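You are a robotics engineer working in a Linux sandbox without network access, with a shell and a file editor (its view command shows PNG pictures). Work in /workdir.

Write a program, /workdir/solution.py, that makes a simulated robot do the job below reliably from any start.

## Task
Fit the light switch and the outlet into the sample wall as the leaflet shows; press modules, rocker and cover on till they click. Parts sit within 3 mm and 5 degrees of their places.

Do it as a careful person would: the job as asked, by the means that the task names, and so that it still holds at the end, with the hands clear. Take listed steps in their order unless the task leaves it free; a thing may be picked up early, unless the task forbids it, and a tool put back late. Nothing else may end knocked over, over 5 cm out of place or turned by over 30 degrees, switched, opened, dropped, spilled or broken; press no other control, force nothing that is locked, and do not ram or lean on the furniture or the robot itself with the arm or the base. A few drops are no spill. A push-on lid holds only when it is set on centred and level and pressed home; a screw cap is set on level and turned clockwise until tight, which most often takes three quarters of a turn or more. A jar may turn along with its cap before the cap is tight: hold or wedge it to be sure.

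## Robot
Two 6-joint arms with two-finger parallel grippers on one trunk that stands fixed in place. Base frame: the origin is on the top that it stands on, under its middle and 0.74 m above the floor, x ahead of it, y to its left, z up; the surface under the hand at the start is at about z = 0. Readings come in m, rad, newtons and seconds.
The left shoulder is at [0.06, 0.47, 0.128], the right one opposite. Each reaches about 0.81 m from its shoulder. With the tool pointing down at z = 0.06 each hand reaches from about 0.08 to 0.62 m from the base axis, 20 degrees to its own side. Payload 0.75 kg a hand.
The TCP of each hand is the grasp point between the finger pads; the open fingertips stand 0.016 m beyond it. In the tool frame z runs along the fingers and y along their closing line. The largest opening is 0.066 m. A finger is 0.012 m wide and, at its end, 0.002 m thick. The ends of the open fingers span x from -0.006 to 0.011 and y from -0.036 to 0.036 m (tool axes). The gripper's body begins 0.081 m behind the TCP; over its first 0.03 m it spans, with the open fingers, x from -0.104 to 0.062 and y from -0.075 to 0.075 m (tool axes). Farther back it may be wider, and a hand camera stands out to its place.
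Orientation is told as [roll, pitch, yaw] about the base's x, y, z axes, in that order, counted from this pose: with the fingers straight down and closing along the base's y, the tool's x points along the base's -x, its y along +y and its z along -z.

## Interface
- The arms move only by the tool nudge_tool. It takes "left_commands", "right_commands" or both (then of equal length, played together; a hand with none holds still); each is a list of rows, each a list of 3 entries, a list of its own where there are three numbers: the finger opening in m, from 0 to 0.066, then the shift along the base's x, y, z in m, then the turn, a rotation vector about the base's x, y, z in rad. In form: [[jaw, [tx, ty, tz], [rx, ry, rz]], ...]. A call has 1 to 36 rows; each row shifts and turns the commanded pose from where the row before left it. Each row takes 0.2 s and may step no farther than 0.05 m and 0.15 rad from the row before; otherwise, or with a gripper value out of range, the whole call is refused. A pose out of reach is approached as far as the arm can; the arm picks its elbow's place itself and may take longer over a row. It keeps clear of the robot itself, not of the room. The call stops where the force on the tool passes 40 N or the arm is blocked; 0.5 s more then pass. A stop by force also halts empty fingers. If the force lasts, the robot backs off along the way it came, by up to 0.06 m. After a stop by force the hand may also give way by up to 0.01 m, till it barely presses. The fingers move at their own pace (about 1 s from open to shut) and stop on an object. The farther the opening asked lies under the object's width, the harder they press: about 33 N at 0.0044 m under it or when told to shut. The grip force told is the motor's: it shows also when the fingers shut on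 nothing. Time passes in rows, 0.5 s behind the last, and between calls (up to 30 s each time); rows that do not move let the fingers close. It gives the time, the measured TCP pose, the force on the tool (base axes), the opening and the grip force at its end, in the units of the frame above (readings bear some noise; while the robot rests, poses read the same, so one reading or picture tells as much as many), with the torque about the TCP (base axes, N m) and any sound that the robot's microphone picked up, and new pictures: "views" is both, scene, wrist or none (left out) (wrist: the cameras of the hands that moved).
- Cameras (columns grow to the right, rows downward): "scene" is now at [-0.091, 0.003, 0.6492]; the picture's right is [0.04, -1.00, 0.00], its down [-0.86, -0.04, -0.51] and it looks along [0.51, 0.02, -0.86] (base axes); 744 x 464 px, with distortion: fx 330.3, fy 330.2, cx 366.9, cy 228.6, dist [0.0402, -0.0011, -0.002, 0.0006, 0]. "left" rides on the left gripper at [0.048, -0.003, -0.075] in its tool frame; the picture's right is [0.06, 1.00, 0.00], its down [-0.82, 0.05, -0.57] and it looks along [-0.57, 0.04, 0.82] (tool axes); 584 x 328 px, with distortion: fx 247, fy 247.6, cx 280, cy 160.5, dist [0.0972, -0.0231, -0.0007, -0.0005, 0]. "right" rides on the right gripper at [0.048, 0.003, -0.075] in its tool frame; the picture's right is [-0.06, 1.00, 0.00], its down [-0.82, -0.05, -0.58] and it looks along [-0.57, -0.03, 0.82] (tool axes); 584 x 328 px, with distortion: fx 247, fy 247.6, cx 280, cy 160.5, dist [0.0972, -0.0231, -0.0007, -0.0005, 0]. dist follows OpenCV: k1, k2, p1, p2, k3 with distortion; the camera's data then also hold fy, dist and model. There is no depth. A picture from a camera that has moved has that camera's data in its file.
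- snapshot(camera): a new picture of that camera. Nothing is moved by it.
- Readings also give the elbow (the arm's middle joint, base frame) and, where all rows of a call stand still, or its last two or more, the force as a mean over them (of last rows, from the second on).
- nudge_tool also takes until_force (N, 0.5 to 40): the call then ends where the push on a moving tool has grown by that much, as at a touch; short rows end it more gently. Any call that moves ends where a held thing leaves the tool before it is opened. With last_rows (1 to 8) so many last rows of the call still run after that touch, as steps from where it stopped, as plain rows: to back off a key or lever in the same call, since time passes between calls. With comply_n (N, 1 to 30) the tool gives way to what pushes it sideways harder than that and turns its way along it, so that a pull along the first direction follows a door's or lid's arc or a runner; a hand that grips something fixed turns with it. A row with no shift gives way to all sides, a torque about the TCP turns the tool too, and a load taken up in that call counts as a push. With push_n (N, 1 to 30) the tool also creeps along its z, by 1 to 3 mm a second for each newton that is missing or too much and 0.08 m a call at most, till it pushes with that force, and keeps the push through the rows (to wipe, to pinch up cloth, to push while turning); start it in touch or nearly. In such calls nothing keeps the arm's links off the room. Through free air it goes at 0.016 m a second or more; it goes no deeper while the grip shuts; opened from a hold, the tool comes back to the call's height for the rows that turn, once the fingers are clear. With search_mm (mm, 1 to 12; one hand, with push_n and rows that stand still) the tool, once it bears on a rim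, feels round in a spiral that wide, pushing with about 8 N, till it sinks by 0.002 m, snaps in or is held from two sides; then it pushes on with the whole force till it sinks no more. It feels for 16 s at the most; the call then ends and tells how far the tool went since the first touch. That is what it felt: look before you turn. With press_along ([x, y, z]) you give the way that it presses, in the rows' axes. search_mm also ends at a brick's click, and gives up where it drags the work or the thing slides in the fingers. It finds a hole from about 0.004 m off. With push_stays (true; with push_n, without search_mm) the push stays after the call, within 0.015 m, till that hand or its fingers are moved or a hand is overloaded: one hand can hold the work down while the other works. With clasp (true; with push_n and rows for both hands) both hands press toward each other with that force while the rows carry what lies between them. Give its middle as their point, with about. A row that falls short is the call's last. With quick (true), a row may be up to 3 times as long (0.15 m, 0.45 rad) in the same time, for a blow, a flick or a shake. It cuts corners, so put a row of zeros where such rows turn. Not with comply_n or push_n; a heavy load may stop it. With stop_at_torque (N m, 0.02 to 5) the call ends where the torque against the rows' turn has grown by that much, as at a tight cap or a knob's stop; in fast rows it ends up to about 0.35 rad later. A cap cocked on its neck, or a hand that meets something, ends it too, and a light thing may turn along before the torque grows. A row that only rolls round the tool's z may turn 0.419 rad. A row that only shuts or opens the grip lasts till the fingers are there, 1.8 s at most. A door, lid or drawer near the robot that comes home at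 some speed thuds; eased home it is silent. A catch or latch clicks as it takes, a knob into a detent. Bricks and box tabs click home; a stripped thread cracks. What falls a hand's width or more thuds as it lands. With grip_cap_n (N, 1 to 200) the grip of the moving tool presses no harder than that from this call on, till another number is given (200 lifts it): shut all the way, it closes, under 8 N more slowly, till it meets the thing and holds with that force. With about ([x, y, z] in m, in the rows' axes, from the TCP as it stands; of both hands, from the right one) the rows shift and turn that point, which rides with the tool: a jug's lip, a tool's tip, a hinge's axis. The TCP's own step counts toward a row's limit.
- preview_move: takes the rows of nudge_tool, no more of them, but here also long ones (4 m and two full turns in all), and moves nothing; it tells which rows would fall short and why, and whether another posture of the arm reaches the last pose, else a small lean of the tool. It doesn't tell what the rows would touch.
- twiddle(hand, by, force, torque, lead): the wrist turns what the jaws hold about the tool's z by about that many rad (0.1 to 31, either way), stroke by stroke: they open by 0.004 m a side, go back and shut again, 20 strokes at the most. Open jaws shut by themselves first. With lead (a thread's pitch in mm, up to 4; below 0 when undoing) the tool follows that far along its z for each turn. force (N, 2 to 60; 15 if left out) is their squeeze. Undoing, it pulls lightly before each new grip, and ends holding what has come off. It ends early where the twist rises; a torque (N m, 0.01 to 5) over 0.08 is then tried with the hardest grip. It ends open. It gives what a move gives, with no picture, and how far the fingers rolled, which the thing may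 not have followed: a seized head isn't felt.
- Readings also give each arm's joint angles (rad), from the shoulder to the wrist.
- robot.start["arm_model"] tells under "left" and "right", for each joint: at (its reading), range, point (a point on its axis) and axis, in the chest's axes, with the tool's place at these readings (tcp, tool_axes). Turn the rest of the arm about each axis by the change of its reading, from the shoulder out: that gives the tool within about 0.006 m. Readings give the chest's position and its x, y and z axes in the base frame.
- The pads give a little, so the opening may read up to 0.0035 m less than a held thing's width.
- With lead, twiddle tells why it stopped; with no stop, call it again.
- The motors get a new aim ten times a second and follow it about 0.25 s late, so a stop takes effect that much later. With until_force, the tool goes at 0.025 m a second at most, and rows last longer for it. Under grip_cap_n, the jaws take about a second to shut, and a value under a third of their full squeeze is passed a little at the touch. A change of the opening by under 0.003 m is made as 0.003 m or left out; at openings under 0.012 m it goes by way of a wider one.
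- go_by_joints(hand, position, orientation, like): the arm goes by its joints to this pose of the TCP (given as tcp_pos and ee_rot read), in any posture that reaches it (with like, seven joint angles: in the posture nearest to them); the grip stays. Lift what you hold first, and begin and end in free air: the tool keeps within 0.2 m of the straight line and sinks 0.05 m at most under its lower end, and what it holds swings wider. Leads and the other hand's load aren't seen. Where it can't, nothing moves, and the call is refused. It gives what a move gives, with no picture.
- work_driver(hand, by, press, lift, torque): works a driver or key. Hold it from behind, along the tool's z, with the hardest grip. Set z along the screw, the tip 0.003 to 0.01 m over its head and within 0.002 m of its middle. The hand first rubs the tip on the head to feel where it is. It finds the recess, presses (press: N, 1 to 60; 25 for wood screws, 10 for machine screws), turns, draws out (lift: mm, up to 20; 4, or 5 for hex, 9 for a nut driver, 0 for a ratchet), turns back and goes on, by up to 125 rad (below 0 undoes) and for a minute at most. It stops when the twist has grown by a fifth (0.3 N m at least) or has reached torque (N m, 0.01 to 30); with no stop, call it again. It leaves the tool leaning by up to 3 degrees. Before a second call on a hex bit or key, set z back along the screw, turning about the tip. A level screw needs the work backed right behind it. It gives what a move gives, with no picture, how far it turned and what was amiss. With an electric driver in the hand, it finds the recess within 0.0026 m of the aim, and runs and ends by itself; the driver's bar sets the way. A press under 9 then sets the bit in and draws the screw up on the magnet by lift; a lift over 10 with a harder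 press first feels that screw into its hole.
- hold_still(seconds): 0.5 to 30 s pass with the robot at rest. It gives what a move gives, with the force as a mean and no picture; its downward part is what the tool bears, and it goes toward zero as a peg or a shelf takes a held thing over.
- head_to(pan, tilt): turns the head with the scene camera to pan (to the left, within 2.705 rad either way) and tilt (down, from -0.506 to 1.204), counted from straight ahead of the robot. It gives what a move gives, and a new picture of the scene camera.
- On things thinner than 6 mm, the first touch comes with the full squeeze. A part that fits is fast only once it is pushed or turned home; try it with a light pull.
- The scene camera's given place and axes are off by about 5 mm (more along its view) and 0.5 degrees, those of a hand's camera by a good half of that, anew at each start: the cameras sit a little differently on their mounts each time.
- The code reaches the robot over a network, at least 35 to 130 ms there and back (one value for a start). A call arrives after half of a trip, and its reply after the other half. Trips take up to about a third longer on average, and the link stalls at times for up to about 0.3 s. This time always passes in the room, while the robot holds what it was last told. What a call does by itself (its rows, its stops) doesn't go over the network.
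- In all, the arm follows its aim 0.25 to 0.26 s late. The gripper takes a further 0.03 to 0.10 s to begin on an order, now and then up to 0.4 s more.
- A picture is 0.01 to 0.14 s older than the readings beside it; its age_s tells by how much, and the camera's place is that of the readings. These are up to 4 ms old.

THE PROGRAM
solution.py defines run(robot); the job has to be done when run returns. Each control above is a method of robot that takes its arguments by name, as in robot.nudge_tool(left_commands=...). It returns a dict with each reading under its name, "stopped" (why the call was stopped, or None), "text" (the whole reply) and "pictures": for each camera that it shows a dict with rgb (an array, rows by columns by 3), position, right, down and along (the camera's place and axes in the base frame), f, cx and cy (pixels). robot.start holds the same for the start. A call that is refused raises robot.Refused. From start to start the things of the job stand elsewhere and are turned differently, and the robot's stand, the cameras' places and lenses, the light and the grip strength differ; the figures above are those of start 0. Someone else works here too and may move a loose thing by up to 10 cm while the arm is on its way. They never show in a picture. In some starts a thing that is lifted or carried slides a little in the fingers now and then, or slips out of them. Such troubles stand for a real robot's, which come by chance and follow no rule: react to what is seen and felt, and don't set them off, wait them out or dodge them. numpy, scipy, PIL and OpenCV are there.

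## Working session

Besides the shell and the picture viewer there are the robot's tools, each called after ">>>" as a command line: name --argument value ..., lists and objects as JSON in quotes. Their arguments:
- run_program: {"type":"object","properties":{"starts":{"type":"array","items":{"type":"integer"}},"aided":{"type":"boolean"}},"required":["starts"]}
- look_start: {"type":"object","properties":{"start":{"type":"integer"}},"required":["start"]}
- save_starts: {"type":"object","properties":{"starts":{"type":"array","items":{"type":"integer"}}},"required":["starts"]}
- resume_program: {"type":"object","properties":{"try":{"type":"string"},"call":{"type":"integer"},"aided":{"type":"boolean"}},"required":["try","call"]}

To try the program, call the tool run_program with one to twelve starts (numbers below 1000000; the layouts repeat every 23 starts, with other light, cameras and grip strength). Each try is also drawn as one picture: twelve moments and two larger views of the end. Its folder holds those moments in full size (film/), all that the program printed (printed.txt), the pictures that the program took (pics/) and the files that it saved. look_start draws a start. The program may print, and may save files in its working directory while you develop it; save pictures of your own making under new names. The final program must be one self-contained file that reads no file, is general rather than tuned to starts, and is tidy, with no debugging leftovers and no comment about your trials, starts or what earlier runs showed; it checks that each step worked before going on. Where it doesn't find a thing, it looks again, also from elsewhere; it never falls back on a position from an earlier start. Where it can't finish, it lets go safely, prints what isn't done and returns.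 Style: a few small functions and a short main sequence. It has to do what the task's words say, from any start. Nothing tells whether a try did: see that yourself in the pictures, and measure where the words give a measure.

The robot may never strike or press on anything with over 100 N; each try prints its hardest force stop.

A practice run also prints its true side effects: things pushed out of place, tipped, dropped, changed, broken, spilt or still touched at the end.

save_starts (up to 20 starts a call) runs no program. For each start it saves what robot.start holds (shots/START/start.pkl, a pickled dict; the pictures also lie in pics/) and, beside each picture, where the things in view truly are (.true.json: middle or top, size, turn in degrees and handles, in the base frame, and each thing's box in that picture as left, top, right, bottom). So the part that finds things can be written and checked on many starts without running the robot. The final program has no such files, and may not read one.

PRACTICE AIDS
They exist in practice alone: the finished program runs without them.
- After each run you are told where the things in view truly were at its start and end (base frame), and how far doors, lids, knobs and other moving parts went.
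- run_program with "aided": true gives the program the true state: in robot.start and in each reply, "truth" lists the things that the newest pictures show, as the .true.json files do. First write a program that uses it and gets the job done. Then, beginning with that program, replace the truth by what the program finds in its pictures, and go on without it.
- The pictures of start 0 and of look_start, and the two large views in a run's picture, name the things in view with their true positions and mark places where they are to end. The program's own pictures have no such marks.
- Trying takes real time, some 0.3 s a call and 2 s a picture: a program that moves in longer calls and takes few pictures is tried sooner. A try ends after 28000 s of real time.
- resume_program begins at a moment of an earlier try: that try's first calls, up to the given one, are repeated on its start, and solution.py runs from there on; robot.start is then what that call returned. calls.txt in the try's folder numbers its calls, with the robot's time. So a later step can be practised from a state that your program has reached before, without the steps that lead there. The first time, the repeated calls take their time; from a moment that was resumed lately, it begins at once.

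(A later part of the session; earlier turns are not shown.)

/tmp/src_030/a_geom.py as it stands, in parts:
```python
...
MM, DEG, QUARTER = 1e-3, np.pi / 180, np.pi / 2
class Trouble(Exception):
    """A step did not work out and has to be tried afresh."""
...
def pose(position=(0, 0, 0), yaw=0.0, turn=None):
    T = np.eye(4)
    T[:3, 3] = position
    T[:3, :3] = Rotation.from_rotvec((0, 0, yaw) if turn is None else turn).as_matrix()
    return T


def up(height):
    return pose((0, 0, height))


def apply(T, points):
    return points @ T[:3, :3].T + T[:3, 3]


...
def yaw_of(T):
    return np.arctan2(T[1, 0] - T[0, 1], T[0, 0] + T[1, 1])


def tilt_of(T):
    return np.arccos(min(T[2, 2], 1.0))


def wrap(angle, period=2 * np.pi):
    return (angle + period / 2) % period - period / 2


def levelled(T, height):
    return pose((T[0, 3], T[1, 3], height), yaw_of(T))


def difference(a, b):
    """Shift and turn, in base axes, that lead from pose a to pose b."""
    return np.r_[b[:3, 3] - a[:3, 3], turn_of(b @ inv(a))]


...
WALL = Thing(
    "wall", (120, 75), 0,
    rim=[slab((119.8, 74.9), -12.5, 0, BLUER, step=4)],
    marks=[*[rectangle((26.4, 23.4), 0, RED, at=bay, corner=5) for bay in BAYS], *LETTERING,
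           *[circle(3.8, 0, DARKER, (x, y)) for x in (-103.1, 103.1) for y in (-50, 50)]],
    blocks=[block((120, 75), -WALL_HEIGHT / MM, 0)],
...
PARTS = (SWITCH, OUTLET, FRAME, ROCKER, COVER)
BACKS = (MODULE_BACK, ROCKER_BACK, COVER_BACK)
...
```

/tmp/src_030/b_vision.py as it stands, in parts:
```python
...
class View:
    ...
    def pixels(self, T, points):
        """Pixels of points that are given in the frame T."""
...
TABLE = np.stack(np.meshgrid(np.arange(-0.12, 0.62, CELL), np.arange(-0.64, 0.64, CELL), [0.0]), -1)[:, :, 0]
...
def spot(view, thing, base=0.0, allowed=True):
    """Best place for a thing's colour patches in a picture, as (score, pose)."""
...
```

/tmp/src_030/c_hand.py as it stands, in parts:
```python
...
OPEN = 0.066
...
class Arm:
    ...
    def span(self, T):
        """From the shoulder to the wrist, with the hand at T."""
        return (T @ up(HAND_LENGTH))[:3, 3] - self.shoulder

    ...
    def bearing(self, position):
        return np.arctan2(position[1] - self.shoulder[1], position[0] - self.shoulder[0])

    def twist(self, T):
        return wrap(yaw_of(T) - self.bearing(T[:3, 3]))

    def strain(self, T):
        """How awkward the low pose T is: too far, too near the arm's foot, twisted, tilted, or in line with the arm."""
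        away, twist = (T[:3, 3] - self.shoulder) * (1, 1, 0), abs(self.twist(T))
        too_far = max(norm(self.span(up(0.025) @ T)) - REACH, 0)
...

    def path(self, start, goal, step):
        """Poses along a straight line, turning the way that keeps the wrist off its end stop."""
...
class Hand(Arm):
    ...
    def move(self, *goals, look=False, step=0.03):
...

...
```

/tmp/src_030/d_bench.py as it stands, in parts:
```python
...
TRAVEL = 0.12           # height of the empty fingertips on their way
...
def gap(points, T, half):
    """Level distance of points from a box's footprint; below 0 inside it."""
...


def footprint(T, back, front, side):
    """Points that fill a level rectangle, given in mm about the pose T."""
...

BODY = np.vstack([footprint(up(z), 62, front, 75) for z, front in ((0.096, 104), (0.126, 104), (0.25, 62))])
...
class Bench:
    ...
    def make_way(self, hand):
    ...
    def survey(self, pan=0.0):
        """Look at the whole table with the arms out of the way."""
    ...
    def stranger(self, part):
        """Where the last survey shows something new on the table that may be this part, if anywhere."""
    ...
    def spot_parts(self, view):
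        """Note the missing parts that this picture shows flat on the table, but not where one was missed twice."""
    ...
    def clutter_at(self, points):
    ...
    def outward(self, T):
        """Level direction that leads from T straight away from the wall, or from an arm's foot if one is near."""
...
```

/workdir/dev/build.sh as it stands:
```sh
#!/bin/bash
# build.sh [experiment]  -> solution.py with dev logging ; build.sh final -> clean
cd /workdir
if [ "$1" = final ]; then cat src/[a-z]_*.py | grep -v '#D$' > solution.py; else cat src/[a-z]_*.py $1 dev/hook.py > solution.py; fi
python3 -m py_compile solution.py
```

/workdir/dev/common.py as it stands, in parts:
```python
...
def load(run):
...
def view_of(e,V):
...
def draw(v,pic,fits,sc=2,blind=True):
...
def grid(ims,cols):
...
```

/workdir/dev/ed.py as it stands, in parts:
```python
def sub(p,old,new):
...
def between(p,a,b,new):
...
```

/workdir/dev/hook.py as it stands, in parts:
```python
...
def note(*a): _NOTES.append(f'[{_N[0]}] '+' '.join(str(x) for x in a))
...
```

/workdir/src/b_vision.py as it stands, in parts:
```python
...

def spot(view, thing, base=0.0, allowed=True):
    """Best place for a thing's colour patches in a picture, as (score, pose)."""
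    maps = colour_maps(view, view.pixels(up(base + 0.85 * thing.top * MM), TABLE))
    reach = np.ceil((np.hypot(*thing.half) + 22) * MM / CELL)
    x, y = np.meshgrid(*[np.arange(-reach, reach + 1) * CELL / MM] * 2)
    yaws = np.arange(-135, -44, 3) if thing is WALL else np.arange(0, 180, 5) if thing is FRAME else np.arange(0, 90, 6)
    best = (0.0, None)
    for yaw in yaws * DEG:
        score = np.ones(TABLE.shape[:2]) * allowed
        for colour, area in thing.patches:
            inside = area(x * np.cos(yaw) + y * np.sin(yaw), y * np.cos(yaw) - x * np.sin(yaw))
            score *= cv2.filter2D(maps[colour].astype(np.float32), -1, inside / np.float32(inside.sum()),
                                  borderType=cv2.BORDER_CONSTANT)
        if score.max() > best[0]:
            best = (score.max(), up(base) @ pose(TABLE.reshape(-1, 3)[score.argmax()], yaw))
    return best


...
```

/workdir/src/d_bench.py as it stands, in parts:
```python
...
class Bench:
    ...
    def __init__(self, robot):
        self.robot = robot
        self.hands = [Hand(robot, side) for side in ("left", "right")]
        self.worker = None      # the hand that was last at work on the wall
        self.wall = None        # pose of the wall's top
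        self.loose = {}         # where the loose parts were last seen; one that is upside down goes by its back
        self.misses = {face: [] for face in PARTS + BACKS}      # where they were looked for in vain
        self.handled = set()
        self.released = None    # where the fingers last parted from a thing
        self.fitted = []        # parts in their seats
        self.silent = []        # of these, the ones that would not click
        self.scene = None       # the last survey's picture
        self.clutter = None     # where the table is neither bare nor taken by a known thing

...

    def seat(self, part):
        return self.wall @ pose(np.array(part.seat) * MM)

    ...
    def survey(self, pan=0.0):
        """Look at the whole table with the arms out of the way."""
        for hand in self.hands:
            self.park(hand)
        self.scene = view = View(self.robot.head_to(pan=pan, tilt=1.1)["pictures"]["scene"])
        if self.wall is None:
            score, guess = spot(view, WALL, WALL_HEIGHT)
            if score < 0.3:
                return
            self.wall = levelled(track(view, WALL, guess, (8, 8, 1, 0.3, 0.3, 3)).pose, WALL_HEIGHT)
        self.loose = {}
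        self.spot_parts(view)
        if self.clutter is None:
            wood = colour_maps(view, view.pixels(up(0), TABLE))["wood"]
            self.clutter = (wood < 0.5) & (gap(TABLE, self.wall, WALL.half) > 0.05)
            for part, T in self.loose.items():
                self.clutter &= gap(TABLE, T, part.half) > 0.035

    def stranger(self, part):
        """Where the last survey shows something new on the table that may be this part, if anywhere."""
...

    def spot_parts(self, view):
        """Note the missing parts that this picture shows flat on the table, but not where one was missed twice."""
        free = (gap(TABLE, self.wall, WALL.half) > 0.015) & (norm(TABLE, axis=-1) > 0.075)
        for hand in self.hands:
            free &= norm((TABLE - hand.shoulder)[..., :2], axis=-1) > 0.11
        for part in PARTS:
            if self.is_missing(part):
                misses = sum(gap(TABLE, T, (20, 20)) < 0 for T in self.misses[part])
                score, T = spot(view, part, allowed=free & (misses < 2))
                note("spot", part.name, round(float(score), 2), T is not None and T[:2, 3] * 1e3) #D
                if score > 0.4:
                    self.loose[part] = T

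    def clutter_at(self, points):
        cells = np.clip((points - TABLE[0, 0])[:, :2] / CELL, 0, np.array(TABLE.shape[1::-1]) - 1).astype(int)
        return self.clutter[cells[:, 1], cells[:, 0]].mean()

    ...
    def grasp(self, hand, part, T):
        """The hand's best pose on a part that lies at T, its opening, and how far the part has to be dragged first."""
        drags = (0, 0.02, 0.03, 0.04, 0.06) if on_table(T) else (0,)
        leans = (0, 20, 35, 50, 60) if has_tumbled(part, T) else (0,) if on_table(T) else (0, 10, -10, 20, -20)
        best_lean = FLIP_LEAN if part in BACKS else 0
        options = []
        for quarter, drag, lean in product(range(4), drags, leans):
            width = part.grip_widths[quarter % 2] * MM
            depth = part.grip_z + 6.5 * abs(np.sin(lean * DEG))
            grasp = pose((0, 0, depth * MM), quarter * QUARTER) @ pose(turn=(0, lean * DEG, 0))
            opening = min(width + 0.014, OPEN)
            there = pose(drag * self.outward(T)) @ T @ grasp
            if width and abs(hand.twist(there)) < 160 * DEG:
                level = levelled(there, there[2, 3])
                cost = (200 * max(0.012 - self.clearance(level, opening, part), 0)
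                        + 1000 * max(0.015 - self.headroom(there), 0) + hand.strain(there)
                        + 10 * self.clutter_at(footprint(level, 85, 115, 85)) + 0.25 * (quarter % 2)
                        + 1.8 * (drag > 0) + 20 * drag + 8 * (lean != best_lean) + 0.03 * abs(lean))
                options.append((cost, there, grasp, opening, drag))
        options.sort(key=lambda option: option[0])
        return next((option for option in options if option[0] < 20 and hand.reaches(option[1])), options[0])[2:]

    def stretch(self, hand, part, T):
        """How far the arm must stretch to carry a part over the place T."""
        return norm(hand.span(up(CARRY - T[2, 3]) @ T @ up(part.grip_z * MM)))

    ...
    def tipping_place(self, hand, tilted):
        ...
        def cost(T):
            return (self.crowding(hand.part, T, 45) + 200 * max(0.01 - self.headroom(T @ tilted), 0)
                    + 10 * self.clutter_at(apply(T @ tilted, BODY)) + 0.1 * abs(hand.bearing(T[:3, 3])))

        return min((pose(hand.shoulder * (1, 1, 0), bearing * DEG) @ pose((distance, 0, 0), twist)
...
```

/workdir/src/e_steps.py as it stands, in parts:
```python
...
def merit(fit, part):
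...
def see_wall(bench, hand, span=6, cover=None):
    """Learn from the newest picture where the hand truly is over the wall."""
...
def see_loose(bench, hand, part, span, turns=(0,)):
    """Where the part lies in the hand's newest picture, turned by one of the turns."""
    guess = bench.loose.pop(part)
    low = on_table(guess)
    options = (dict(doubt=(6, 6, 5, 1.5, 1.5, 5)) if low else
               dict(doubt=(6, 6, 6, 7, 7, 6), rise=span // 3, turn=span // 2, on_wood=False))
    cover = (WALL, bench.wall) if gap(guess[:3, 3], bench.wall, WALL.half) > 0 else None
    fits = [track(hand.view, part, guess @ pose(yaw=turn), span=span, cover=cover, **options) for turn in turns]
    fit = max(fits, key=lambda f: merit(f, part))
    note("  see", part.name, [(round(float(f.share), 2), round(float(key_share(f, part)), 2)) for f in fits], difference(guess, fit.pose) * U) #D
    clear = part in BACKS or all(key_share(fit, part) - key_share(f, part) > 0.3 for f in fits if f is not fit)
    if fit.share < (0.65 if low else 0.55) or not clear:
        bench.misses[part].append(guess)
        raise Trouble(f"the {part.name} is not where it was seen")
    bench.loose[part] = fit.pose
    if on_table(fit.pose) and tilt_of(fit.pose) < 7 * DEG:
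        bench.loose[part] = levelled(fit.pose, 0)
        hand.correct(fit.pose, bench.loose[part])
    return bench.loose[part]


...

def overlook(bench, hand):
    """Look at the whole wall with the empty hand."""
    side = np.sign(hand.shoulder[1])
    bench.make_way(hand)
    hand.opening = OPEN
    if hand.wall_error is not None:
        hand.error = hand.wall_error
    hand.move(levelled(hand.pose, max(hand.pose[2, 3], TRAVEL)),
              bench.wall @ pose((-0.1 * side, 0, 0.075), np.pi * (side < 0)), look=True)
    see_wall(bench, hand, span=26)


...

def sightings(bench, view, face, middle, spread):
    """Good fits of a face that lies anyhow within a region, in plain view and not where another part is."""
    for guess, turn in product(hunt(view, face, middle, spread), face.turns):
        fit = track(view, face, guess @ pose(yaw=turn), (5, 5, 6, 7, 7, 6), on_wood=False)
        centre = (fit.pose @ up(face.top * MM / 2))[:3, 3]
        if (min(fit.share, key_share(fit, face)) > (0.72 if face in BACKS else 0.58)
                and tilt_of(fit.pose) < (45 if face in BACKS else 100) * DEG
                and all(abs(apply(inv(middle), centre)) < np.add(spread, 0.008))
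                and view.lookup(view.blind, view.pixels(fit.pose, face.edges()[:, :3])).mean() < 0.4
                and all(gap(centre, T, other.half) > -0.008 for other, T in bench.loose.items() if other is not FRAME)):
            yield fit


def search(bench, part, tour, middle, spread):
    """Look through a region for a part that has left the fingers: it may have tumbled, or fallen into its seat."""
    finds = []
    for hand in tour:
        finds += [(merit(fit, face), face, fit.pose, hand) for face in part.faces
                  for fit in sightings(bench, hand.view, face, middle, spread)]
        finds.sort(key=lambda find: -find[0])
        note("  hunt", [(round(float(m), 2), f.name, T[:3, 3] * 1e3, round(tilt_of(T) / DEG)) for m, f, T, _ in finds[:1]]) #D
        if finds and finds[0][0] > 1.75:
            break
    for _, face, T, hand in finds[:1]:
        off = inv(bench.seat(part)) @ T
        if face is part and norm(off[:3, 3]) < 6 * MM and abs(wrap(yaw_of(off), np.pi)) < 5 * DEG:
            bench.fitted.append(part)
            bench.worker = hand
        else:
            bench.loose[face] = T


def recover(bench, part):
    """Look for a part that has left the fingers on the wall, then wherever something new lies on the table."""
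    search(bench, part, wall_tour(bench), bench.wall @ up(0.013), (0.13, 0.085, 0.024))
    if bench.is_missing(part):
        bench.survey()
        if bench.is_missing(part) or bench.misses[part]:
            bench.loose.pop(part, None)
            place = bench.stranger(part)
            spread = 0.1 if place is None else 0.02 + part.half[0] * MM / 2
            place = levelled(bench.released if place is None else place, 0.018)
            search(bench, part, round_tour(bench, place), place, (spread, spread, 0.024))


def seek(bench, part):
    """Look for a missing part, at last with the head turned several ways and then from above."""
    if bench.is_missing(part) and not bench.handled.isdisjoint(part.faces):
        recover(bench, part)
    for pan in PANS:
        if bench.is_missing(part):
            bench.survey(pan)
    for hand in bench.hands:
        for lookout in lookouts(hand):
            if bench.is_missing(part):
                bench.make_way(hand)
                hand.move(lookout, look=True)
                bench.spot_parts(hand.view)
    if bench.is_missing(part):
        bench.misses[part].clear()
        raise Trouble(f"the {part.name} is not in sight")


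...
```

View /workdir/dev/a.png

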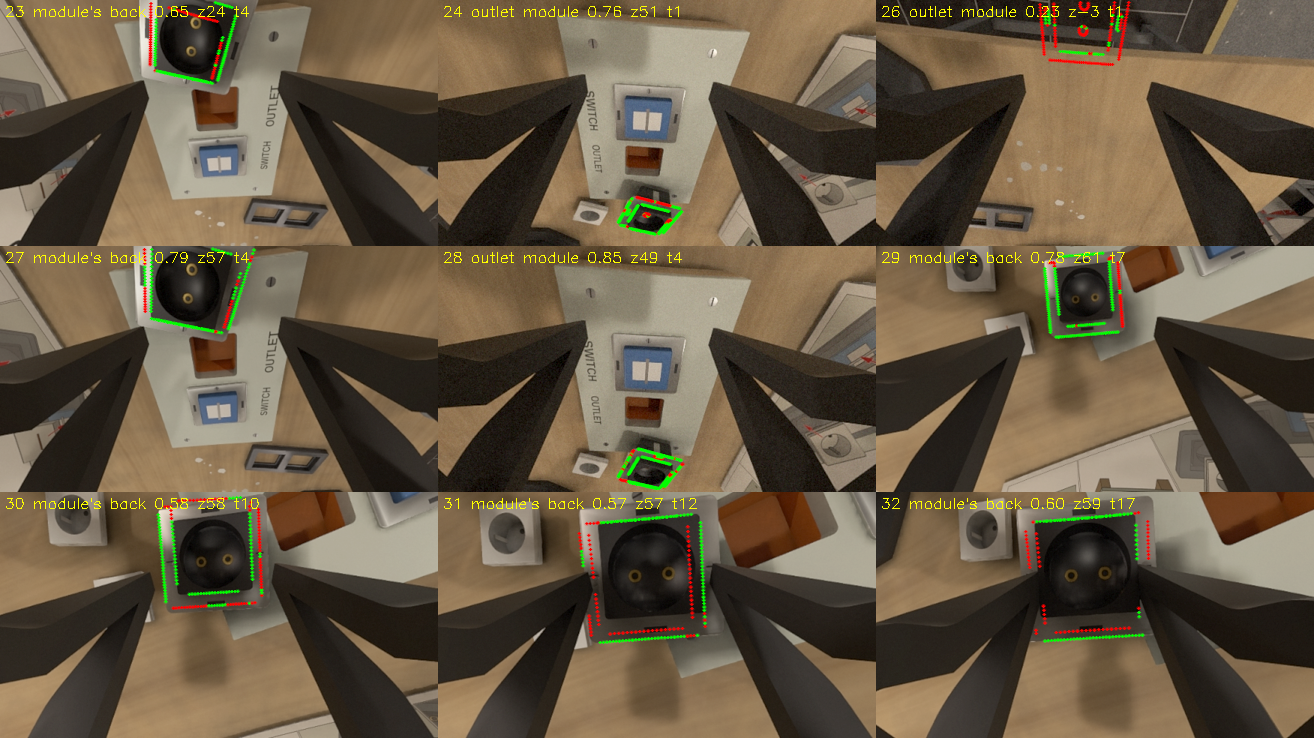

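```bash
cd /workdir/dev && cat ed.py && python3 - <<'EOF'
from ed import *
between('e','def overlook(bench, hand):','def sightings(','''def overlook(bench, hand, distance=0.1):
    """Look at the whole wall with the empty hand, from this far before its middle."""
    side = np.sign(hand.shoulder[1])
    bench.make_way(hand)
    hand.opening = OPEN
    if hand.wall_error is not None:
        hand.error = hand.wall_error
    hand.move(levelled(hand.pose, max(hand.pose[2, 3], TRAVEL)),
              bench.wall @ pose((-distance * side, 0, 0.075), np.pi * (side < 0)), look=True)
    see_wall(bench, hand, span=26)


def wall_tour(bench):
    """Take pictures of the wall from both ends; yield the hand that took each."""
    for hand, distance in product(sorted(bench.hands, key=lambda hand: norm(hand.span(bench.released))), (0.1, 0.17)):
        overlook(bench, hand, distance)
        yield hand


def round_tour(bench, place):
    """Take slanting pictures of a place on the table from all free sides; yield the hand that took each."""
    hand = min(bench.hands, key=lambda hand: norm(hand.span(place)))
    hand.error, hand.opening = hand.wall_error, OPEN
    inward = np.arctan2(*-bench.outward(place)[1::-1])
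    for turn in (0, 45, 90, 135, 180, -45, -90, -135):
        T = pose((*place[:2, 3], TRAVEL), inward + turn * DEG) @ pose((-0.125, 0, 0))
        clutter = [bench.clutter_at(apply(step, BODY)) for step in [hand.pose, *hand.path(hand.pose, T, 0.03)]]
        note("  tour", turn, round(hand.twist(T) / DEG), round(hand.strain(T)), np.array([clutter[0], max(clutter), clutter[-1]])) #D
        if abs(hand.twist(T)) < 165 * DEG and hand.strain(T) < 40 and max(clutter) <= max(clutter[0], 0.1):
            hand.move(T, look=True)
            yield hand


''')
between('e','def search(bench, part, tour','def seek(','''def search(bench, part, tour, middle, spread):
    """Look through a region until the part is plainly seen; give the finds as (merit, face, pose, hand)."""
    finds = []
    for hand in tour:
        for face in part.faces:
            for fit in sightings(bench, hand.view, face, middle, spread):
                misses = sum(norm(difference(T, fit.pose)[:3]) < 0.03 for T in bench.misses[face])
                finds.append((merit(fit, face) - 0.2 * misses, face, fit.pose, hand))
        note("  hunt", [(round(float(m), 2), f.name, T[:3, 3] * 1e3, round(tilt_of(T) / DEG)) for m, f, T, _ in sorted(finds, key=lambda f: -f[0])[:1]]) #D
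        if any(find[0] > 1.75 for find in finds):
            break
    return finds


def recover(bench, part):
    """Look for a part that has left the fingers: on the wall, in its seat, or wherever something new is on the table."""
    finds = search(bench, part, wall_tour(bench), bench.wall @ up(0.013), (0.13, 0.085, 0.024))
    if all(find[0] < 1.5 for find in finds):
        bench.survey()
        if part in bench.loose and not bench.misses[part]:
            return
        bench.loose.pop(part, None)
        place = bench.stranger(part)
        spread = 0.1 if place is None else 0.025 + part.half[0] * MM / 2
        place = levelled(bench.released if place is None else place, 0.018)
        finds += search(bench, part, round_tour(bench, place), place, (spread, spread, 0.024))
    if finds:
        _, face, T, hand = max(finds, key=lambda find: find[0])
        off = inv(bench.seat(part)) @ T
        if face is part and norm(off[:3, 3]) < 6 * MM and abs(wrap(yaw_of(off), np.pi)) < 5 * DEG:
            bench.fitted.append(part)
            bench.worker = hand
        else:
            bench.loose[face] = T


''')
sub('e','''    guess = bench.loose.pop(part)
    low''','''    guess = bench.loose[part]
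    low''')
sub('e','''    if fit.share < (0.65 if low else 0.55) or not clear:
        bench.misses[part].append(guess)
''','''    if fit.share < (0.65 if low or part in BACKS else 0.55) or not clear:
        bench.forget(part)
''')
sub('d','''    def seat(self, part):''','''    def forget(self, part):
        self.misses[part].append(self.loose.pop(part))

    def seat(self, part):''')
sub('d','''        self.loose = {}
        self.spot_parts(view)
''','''        before, self.loose = self.loose, {}
        self.spot_parts(view, before)
''')
sub('d','''                self.clutter &= gap(TABLE, T, part.half) > 0.035
''','''                self.clutter &= gap(TABLE, T, part.half) > 0.035
            self.clutter[[0, -1]] = self.clutter[:, [0, -1]] = True
''')
between('d','    def spot_parts(','    def clutter_at(','''    def spot_parts(self, view, before=()):
        """Note the missing parts that this picture shows flat on the table, rather where they were before."""
        free = (gap(TABLE, self.wall, WALL.half) > 0.015) & (norm(TABLE, axis=-1) > 0.075)
        for hand in self.hands:
            free &= norm((TABLE - hand.shoulder)[..., :2], axis=-1) > 0.11
        for part in filter(self.is_missing, PARTS):
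            likely = 1.0 * (free & (sum(gap(TABLE, T, (20, 20)) < 0 for T in self.misses[part]) < 2))
            if part in before:
                likely *= 1 + 0.5 * (gap(TABLE, before[part], (20, 20)) < 0)
            if part in self.handled:
                likely *= cv2.blur(self.clutter * 1.0, (15, 15)) < 0.4
            score, T = spot(view, part, likely=likely)
            note("spot", part.name, round(float(score), 2), T is not None and T[:2, 3] * 1e3) #D
            if score > 0.4:
                self.loose[part] = T

''')
sub('b','def spot(view, thing, base=0.0, allowed=True):','def spot(view, thing, base=0.0, likely=1.0):')
sub('b','np.ones(TABLE.shape[:2]) * allowed','np.ones(TABLE.shape[:2]) * likely')
sub('d','''                        + 10 * self.clutter_at(footprint(level, 85, 115, 85)) + 0.25 * (quarter % 2)
''','''                        + 10 * self.clutter_at(np.vstack([footprint(level, 85, 115, 85), apply(there, BODY)[::3]]))
                        + 0.25 * (quarter % 2)
''')
sub('d','''        options.sort(key=lambda option: option[0])
''','''        options.sort(key=lambda option: option[0])
        if options[0][0] > 6: note("  grasp cost", round(options[0][0], 1)) #D
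        if options[0][0] > 35:
            self.forget(part)
            raise Trouble(f"there is no room to take hold of the {part.name}")
''')
sub('d','''                    + 10 * self.clutter_at(apply(T @ tilted, BODY)) + 0.1 * abs(hand.bearing(T[:3, 3])))
''','''                    + 10 * self.clutter_at(apply(T @ tilted, BODY)) + 10 * self.clutter_at(footprint(T, 140, 140, 140))
                    + 0.1 * abs(hand.bearing(T[:3, 3])))
''')
EOF
cd .. && grep -n "allowed" src/*.py dev/t*.py | head; dev/build.sh dev/exp13.py
```

```text
def sub(p,old,new):
    p='/workdir/src/'+{'a':'a_geom','b':'b_vision','c':'c_hand','d':'d_bench','e':'e_steps'}[p]+'.py'
    s=open(p).read(); assert s.count(old)==1,(s.count(old),p,old); open(p,'w').write(s.replace(old,new))
def between(p,a,b,new):
    p='/workdir/src/'+{'a':'a_geom','b':'b_vision','c':'c_hand','d':'d_bench','e':'e_steps'}[p]+'.py'
    s=open(p).read(); i=s.index(a); j=s.index(b,i) if b else len(s); open(p,'w').write(s[:i]+new+s[j:])
```

>>> run_program --starts '[9,11,21,12]' --aided true

```text
start 9: the program ran to its end; ended at 1746 s after 593 calls; force stops 0; side effects: none; picture: runs/033_start9/film.png
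truly, at the start (base frame, m): double frame middle [0.079, 0.207, 0.005], turned 60.0 degrees; switch module middle [0.221, 0.261, 0.018], turned 60.0 degrees; outlet module middle [0.066, -0.263, 0.018], turned -5.0 degrees; switch rocker middle [0.305, -0.031, 0.005], turned 125.0 degrees; outlet cover middle [0.3, -0.256, 0.01], turned -106.0 degrees; switch and outlet leaflet middle [0.47, -0.07, 0.133], turned -87.0 degrees
truly, at the end (base frame, m): 
Trouble: stopped in row 3 (right hand): the held thing left the tool; the commanded pose is now the measured one
Trouble: stopped in row 4 (right hand): the held thing left the tool; the commanded pose is now the measured one
Trouble: the frame is not where it was seen
Trouble: the rocker is not where it was seen
Trouble: the cover is not in sight
Trouble: the cover is not in sight
Trouble: the cover is not in sight
Trouble: the cover is not in sight
Trouble: the cover is not in sight
Trouble: the cover is not in sight

start 11: the program ran to its end; ended at 2152 s after 705 calls; force stops 0; side effects: none; picture: runs/033_start11/film.png
truly, at the start (base frame, m): double frame middle [0.127, 0.25, 0.005], turned 90.0 degrees; switch module middle [0.282, 0.218, 0.018], turned -115.0 degrees; outlet module middle [0.313, -0.296, 0.018], turned 165.0 degrees; switch rocker middle [0.107, -0.313, 0.005], turned -91.0 degrees; outlet cover middle [0.171, -0.229, 0.01], turned 119.0 degrees; switch and outlet leaflet middle [0.471, -0.033, 0.133], turned -91.0 degrees
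truly, at the end (base frame, m): 
Trouble: the module's back is not where it was seen
Trouble: stopped in row 1 (left hand): the held thing left the tool; the commanded pose is now the measured one
Trouble: the outlet module is not where it was seen
Trouble: stopped in row 4 (right hand): the held thing left the tool; the commanded pose is now the measured one
Trouble: the frame is not where it was seen
Trouble: stopped in row 4 (right hand): the held thing left the tool; the commanded pose is now the measured one
Trouble: the cover is not in sight
Trouble: the cover is not in sight
Trouble: the cover is not in sight
Trouble: the cover is not in sight
Trouble: the cover is not in sight
Trouble: the cover is not in sight

start 21: the program ran to its end; ended at 1044 s after 518 calls; force stops 0; side effects: none; picture: runs/033_start21/film.png
truly, at the start (base frame, m): double frame middle [0.255, 0.307, 0.005], turned 110.0 degrees; switch module middle [0.394, 0.191, 0.018], turned -29.0 degrees; outlet module middle [0.305, -0.235, 0.018], turned -155.0 degrees; switch rocker middle [0.316, -0.36, 0.005], turned 81.0 degrees; outlet cover middle [0.385, -0.443, 0.01], turned -27.0 degrees; switch and outlet leaflet middle [0.508, -0.125, 0.133], turned -96.0 degrees; new cartridge middle [0.25, -0.64, 0.032], turned -90.0 degrees
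truly, at the end (base frame, m): double frame middle [0.3, -0.05, 0.059], turned 90.0 degrees; outlet module middle [0.3, -0.085, 0.044], turned 90.0 degrees; switch rocker middle [0.3, -0.014, 0.062], turned 90.0 degrees; outlet cover middle [0.3, -0.085, 0.057], turned -90.0 degrees; new cartridge middle [0.25, -0.64, 0.032], turned -90.0 degrees; switch and outlet leaflet middle [0.586, -0.149, 0.133], turned -82.0 degrees
Trouble: stopped in row 12 (left hand): the held thing left the tool; the commanded pose is now the measured one
Trouble: the rocker is not where it was seen

start 12: the program ran to its end; ended at 2659 s after 756 calls; force stops 0; side effects: none; picture: runs/033_start12/film.png
truly, at the start (base frame, m): double frame middle [0.136, 0.255, 0.005], turned -115.0 degrees; switch module middle [0.326, 0.247, 0.018], turned 98.0 degrees; outlet module middle [0.023, -0.143, 0.018], turned -108.0 degrees; switch rocker middle [0.201, -0.383, 0.005], turned -66.0 degrees; outlet cover middle [0.238, -0.191, 0.01], turned 67.0 degrees; switch and outlet leaflet middle [0.519, 0.121, 0.133], turned -92.0 degrees; new cartridge middle [0.2, -0.59, 0.032], turned -90.0 degrees
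truly, at the end (base frame, m): double frame middle [0.25, 0.0, 0.059], turned 90.0 degrees; outlet module middle [0.25, -0.035, 0.044], turned 89.0 degrees; switch rocker middle [0.25, 0.036, 0.062], turned -90.0 degrees; outlet cover middle [0.238, -0.168, 0.01], turned -71.0 degrees; new cartridge middle [0.2, -0.59, 0.032], turned -90.0 degrees; switch and outlet leaflet middle [0.519, 0.121, 0.133], turned -92.0 degrees
Trouble: the switch module is not where it was seen
Trouble: the outlet module is not where it was seen
Trouble: the frame is not where it was seen
Trouble: the rocker is not where it was seen
Trouble: the cover is not in sight
Trouble: the cover is not in sight
Trouble: the cover is not in sight
Trouble: the cover is not in sight
Trouble: the cover is not in sight
Trouble: the cover is not in sight
```

```bash
cd /workdir; F='settle\|lower\|  wall \|spot \|  held\|width\|way out\|  off \|press \|wiggle\|calibrate\|  see \|hunt \[\]\|  tour'; for s in 9 11 12; do echo == $s; grep -v "$F" runs/033_start$s/notes.txt | sed -n '/DROP cover/,$p' | head -14| cut -c1-150; done; echo; grep -v 'settle\|lower\|  wall \|spot \|  held\|width\|way out\|  off \|press \|wiggle\|calibrate\|  see \|hunt \[\]' runs/033_start21/notes.txt | cut -c1-150
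```

```text
== 9
[118] DROP cover 1
[123]   stranger 0.93 [ 265. -215.    0.]
[137] Trouble: the cover is not in sight
[142]   stranger 0.93 [ 265. -215.    0.]
[156] Trouble: the cover is not in sight
[161]   stranger 0.93 [ 265. -215.    0.]
[175] Trouble: the cover is not in sight
[180]   stranger 0.93 [ 265. -215.    0.]
[194] Trouble: the cover is not in sight
[199]   stranger 0.93 [ 265. -215.    0.]
[213] Trouble: the cover is not in sight
[218]   stranger 0.93 [ 265. -215.    0.]
[232] Trouble: the cover is not in sight
[232] RESULT cover False ([0.3, -0.256, 0.01], -106.0, 0) 1735.0
== 11
[154] DROP cover 14
[159]   stranger 0.9 [ 185.  -242.5    0. ]
[173] Trouble: the cover is not in sight
[178]   stranger 0.9 [ 185.  -242.5    0. ]
[192] Trouble: the cover is not in sight
[197]   stranger 0.9 [ 185.  -242.5    0. ]
[211] Trouble: the cover is not in sight
[216]   stranger 0.9 [ 182.5 -242.5    0. ]
[230] Trouble: the cover is not in sight
[235]   stranger 0.9 [ 185.  -242.5    0. ]
[249] Trouble: the cover is not in sight
[254]   stranger 0.9 [ 185.  -242.5    0. ]
[268] Trouble: the cover is not in sight
[268] RESULT cover False ([0.173, -0.232, 0.01], 112.0, 0) 2140.9
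== 12
[201] DROP cover 5
[201]    TRUTH cover ([0.238, -0.168, 0.01], -71.0, 180)
[206]   stranger 0.93 [ 247.5 -170.     0. ]
[222] Trouble: the cover is not in sight
[227]   stranger 0.93 [ 247.5 -170.     0. ]
[243] Trouble: the cover is not in sight
[248]   stranger 0.93 [ 247.5 -170.     0. ]
[264] Trouble: the cover is not in sight
[269]   stranger 0.93 [ 247.5 -170.     0. ]
[285] Trouble: the cover is not in sight
[290]   stranger 0.93 [ 247.5 -170.     0. ]
[306] Trouble: the cover is not in sight
[311]   stranger 0.93 [ 247.5 -170.     0. ]
[327] Trouble: the cover is not in sight

[5] fetch switch module left [0.47 0.57] 18.9
[5]    TRUTH switch module ([0.394, 0.191, 0.018], -29.0, 0)
[9] DROP switch module 11
[9]    TRUTH switch module ([0.294, 0.219, 0.02], -136.0, 1)
[14] fetch switch module left [0.39 0.57] 93.6
[18]   !! left None stopped in row 12 (left hand): the held thing left the tool; the commanded pose is now the measured one 138.0
[19] Trouble: stopped in row 12 (left hand): the held thing left the tool; the commanded pose is now the measured one
[19] DROPPED switch module [295.05 -10.02  84.26]
[19]    TRUTH switch module ([0.302, -0.017, 0.068], -81.0, 14)
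[20]   hunt [(1.8, 'switch module', array([296.9 , -15.42,  50.79]), 13)]
[20] fetch switch module left [0.52 0.57] 147.6
[27]   !! left snap None 220.3
[27]    TRUTH switch module ([0.3, -0.014, 0.044], -89.0, 0)
[27] FITTED switch module False [1, 0]
[27] RESULT switch module True ([0.3, -0.014, 0.044], -89.0, 0) 224.8
[27] fetch outlet module right [0.39 0.5 ] 164.0
[27]    TRUTH outlet module ([0.305, -0.235, 0.018], -155.0, 0)
[31] DROP outlet module 3
[31]    TRUTH outlet module ([0.332, -0.273, 0.018], 141.0, 0)
[36] fetch outlet module right [0.39 0.5 ] 274.4
[42]   !! right snap None 344.8
[42]    TRUTH outlet module ([0.3, -0.085, 0.044], 90.0, 0)
[42] FITTED outlet module False [1, 1]
[42] RESULT outlet module True ([0.3, -0.085, 0.044], 90.0, 0) 296.7
[42] fetch frame left [0.29 0.59] 296.7
[42]    TRUTH frame ([0.249, 0.322, 0.005], 115.0, 0)
[46]    TRUTH frame ([0.146, -0.005, 0.005], 90.0, 0)
[50] DROP frame 33
[50]    TRUTH frame ([0.162, -0.03, 0.005], 88.0, 0)
[55] fetch frame right [0.49 0.52] 420.5
[61]    TRUTH frame ([0.3, -0.05, 0.059], 90.0, 0)
[62]   check frame 0.96 [-0.36 -0.14  0.32 -0.02 -0.29  0.04] [0.07 0.05 0.1  0.2  0.13 0.07]
[62] FITTED frame False [1, 1]
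[62] RESULT frame True ([0.3, -0.05, 0.059], 90.0, 0) 437.8
[62] fetch rocker right [0.32 0.54] 478.3
[63]    TRUTH rocker ([0.316, -0.36, 0.005], 81.0, 0)
[66] DROP rocker 5
[71] fetch rocker right [0.35 0.54] 521.0
[72] Trouble: the rocker is not where it was seen
[77]   stranger 0.89 [ 272.5 -250.     0. ]
[77]   tour 0 62 0 [0.01 0.01 0.  ]
[78]   hunt [(1.77, "rocker's back", array([ 267.84, -257.17,    2.59]), 2)]
[81]    TRUTH rocker ([0.281, -0.258, 0.005], -109.0, 180)
[82]   tip 35 -78 [ 250.72 -279.18   52.69] 90 0.012000000000000004
[82]    TRUTH rocker ([0.274, -0.29, 0.005], 37.0, 0)
[87]   stranger 0.98 [ 265.  -287.5    0. ]
[87]   tour 0 71 0 [0.01 0.01 0.  ]
[88]   hunt [(2.0, 'rocker', array([ 261.84, -284.73,   -1.57]), 1)]
[88] fetch rocker right [0.33 0.54] 700.8
[94]    TRUTH rocker ([0.3, -0.015, 0.064], 90.0, 0)
[95]   check rocker 1.0 [-0.21 -0.27  2.35  0.24 -0.1  -0.01] [0.25 0.07 0.25 0.7  0.74 0.21]
[96]   !! right snap None 764.8
[96] FITTED rocker False [1, 2]
[96] RESULT rocker True ([0.3, -0.015, 0.064], 90.0, 0) 694.8
[96] fetch cover right [0.37 0.49] 767.4
[97]    TRUTH cover ([0.385, -0.443, 0.01], -27.0, 0)
[100] DROP cover 14
[100]    TRUTH cover ([0.337, -0.242, 0.01], -110.0, 180)
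[105]   stranger 0.92 [ 330.  -232.5    0. ]
[105]   tour 0 65 0 [0.01 0.04 0.02]
[106]   tour 45 110 0 [0.03 0.39 0.39]
[106]   tour 90 147 1 [0.03 0.67 0.67]
[106]   tour 135 -179 1 [0.03 0.38 0.36]
[106]   tour 180 -146 1 [0.03 0.11 0.  ]
[106]   tour -45 2 0 [0.03 0.03 0.  ]
[107]   tour -90 -62 0 [0. 0. 0.]
[108]   hunt [(1.53, "cover's back", array([ 326.31, -237.55,   -1.9 ]), 9)]
[108]   tour -135 -109 0 [0. 0. 0.]
[109]   hunt [(1.53, "cover's back", array([ 326.31, -237.55,   -1.9 ]), 9)]
[109]   grasp cost 6.1
[110]   grasp cost 7.0
[110]   grasp cost 7.0
[110]   grasp cost 7.0
[113]   tip 36 -78 [ 328.77 -446.57   52.69] -90 0.012000000000000004
[113]    TRUTH cover ([0.334, -0.436, 0.01], -173.0, 0)
[118] fetch cover right [0.33 0.49] 961.5
[124]    TRUTH cover ([0.3, -0.086, 0.058], -90.0, 0)
[125]   check cover 1.0 [-0.3  -0.43  0.76  0.18 -0.06 -0.13] [0.11 0.08 0.23 0.57 0.47 0.22]
[126]   !! right snap None 1036.7
[126] FITTED cover False [1, 3]
[126] RESULT cover True ([0.3, -0.086, 0.058], -90.0, 0) 982.9
[126] real 1168 cpu 282
```

View /workdir/runs/033_start21/film.png

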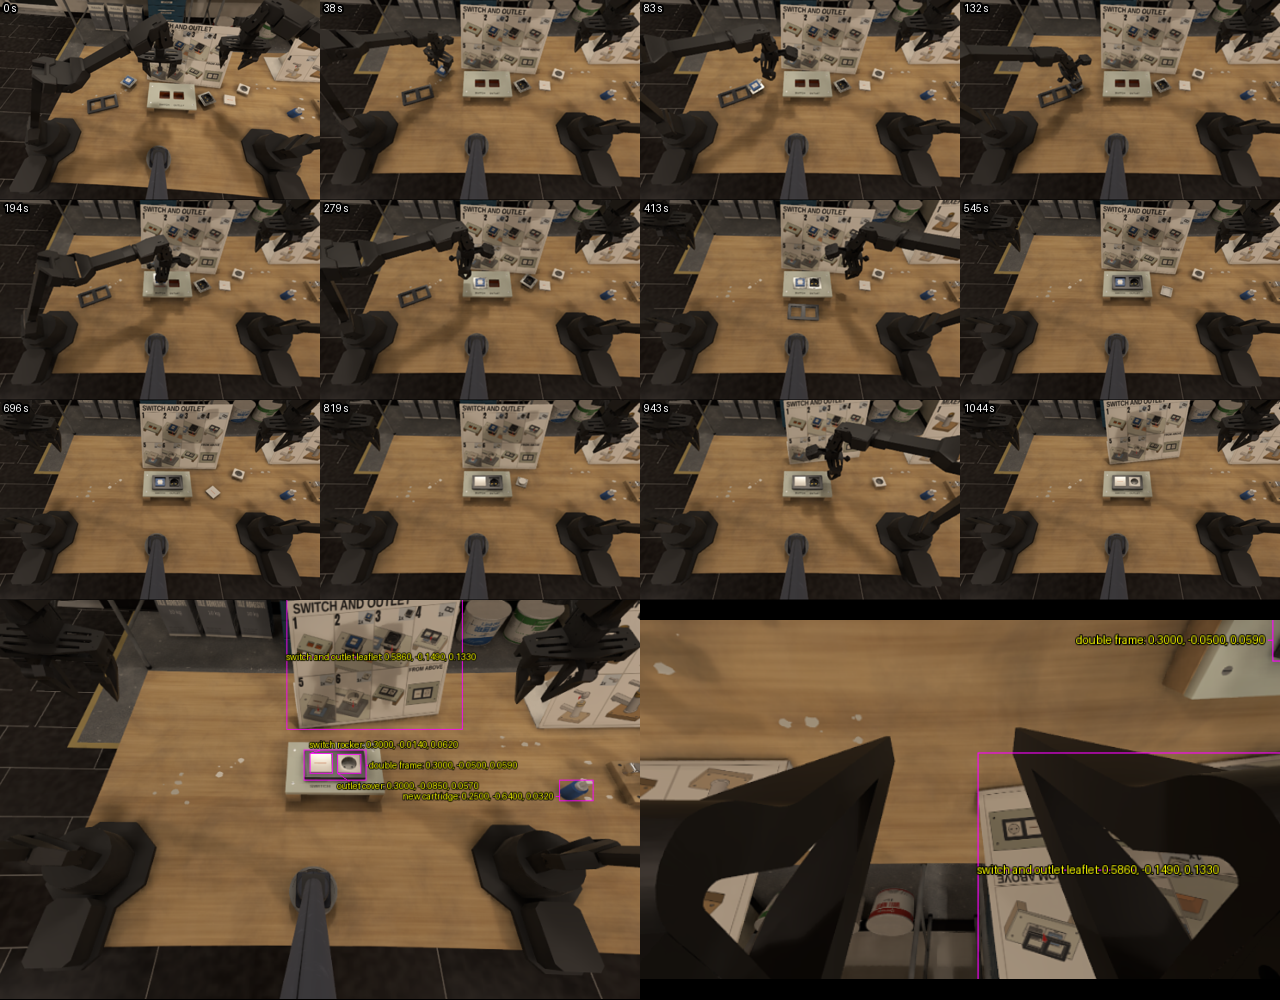

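```bash
cd /workdir && for s in 9 11 12; do sed -n '/DROP cover/,$p' runs/033_start$s/notes.txt | grep "tour" | head -8 | tr '\n' ';'; echo; done; cd dev; python3 - <<'EOF'
from common import *
ims=[]
for run,ns in (('033_start9',range(124,128)),('033_start11',range(160,164)),('033_start12',range(207,213)),('033_start21',range(106,113))):
    L,V=load(run)
    for n in ns:
        es=[e for e in L if e['n']==n and e['thing']!='wall']
        if not es: continue
        e=max(es,key=lambda e:e['found'].sum()/max(e['seen'].sum(),60)); v=view_of(e,V)
        c=v.pixels(e['pose'],np.array([[0,0,.01]]))[0]; sc=3
        im=draw(v,V[n],[],sc,False); im2=draw(v,V[n],[(e['edges'],e['pose'],e['seen'],e['found'])],sc,False)
        if n>109 and run.endswith('21'): continue
        crop=lambda im:cv2.getRectSubPix(im,(220,220),(float(c[0]*sc),float(c[1]*sc)))
        t=np.vstack([crop(im),crop(im2)]); cv2.putText(t,f"{n} {e['thing'][:8]} {e['found'].sum()/max(e['seen'].sum(),30):.2f}",(4,16),0,.5,(0,255,255),1); ims.append(t)
cv2.imwrite('a.png',grid(ims,6))
EOF
```

```text
[123]   tour 0 54 0 [0. 0. 0.];[124]   tour 45 103 0 [0.   0.08 0.08];[125]   tour 90 140 0 [0.08 0.36 0.36];[125]   tour 135 174 1 [0.08 0.2  0.19];[125]   tour 180 -154 1 [0.08 0.11 0.  ];[125]   tour -45 -14 0 [0.08 0.08 0.  ];[126]   tour -90 -76 0 [0. 0. 0.];[127]   tour -135 -119 0 [0. 0. 0.];
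[159]   tour 0 47 31 [0.  0.1 0.1];[159]   tour 45 100 0 [0. 0. 0.];[160]   tour 90 136 0 [0. 0. 0.];[161]   tour 135 168 1 [0. 0. 0.];[161]   tour 180 -162 1 [0.   0.01 0.  ];[162]   tour -45 -34 30 [0.   0.14 0.14];[162]   tour -90 -92 0 [0. 0. 0.];[163]   tour -135 -130 0 [0. 0. 0.];
[206]   tour 0 45 0 [0. 0. 0.];[207]   tour 45 96 0 [0. 0. 0.];[208]   tour 90 135 0 [0.   0.01 0.01];[209]   tour 135 170 1 [0.01 0.01 0.01];[209]   tour 180 -157 1 [0.01 0.01 0.  ];[210]   tour -45 -22 0 [0. 0. 0.];[211]   tour -90 -80 0 [0. 0. 0.];[212]   tour -135 -122 0 [0. 0. 0.];
```

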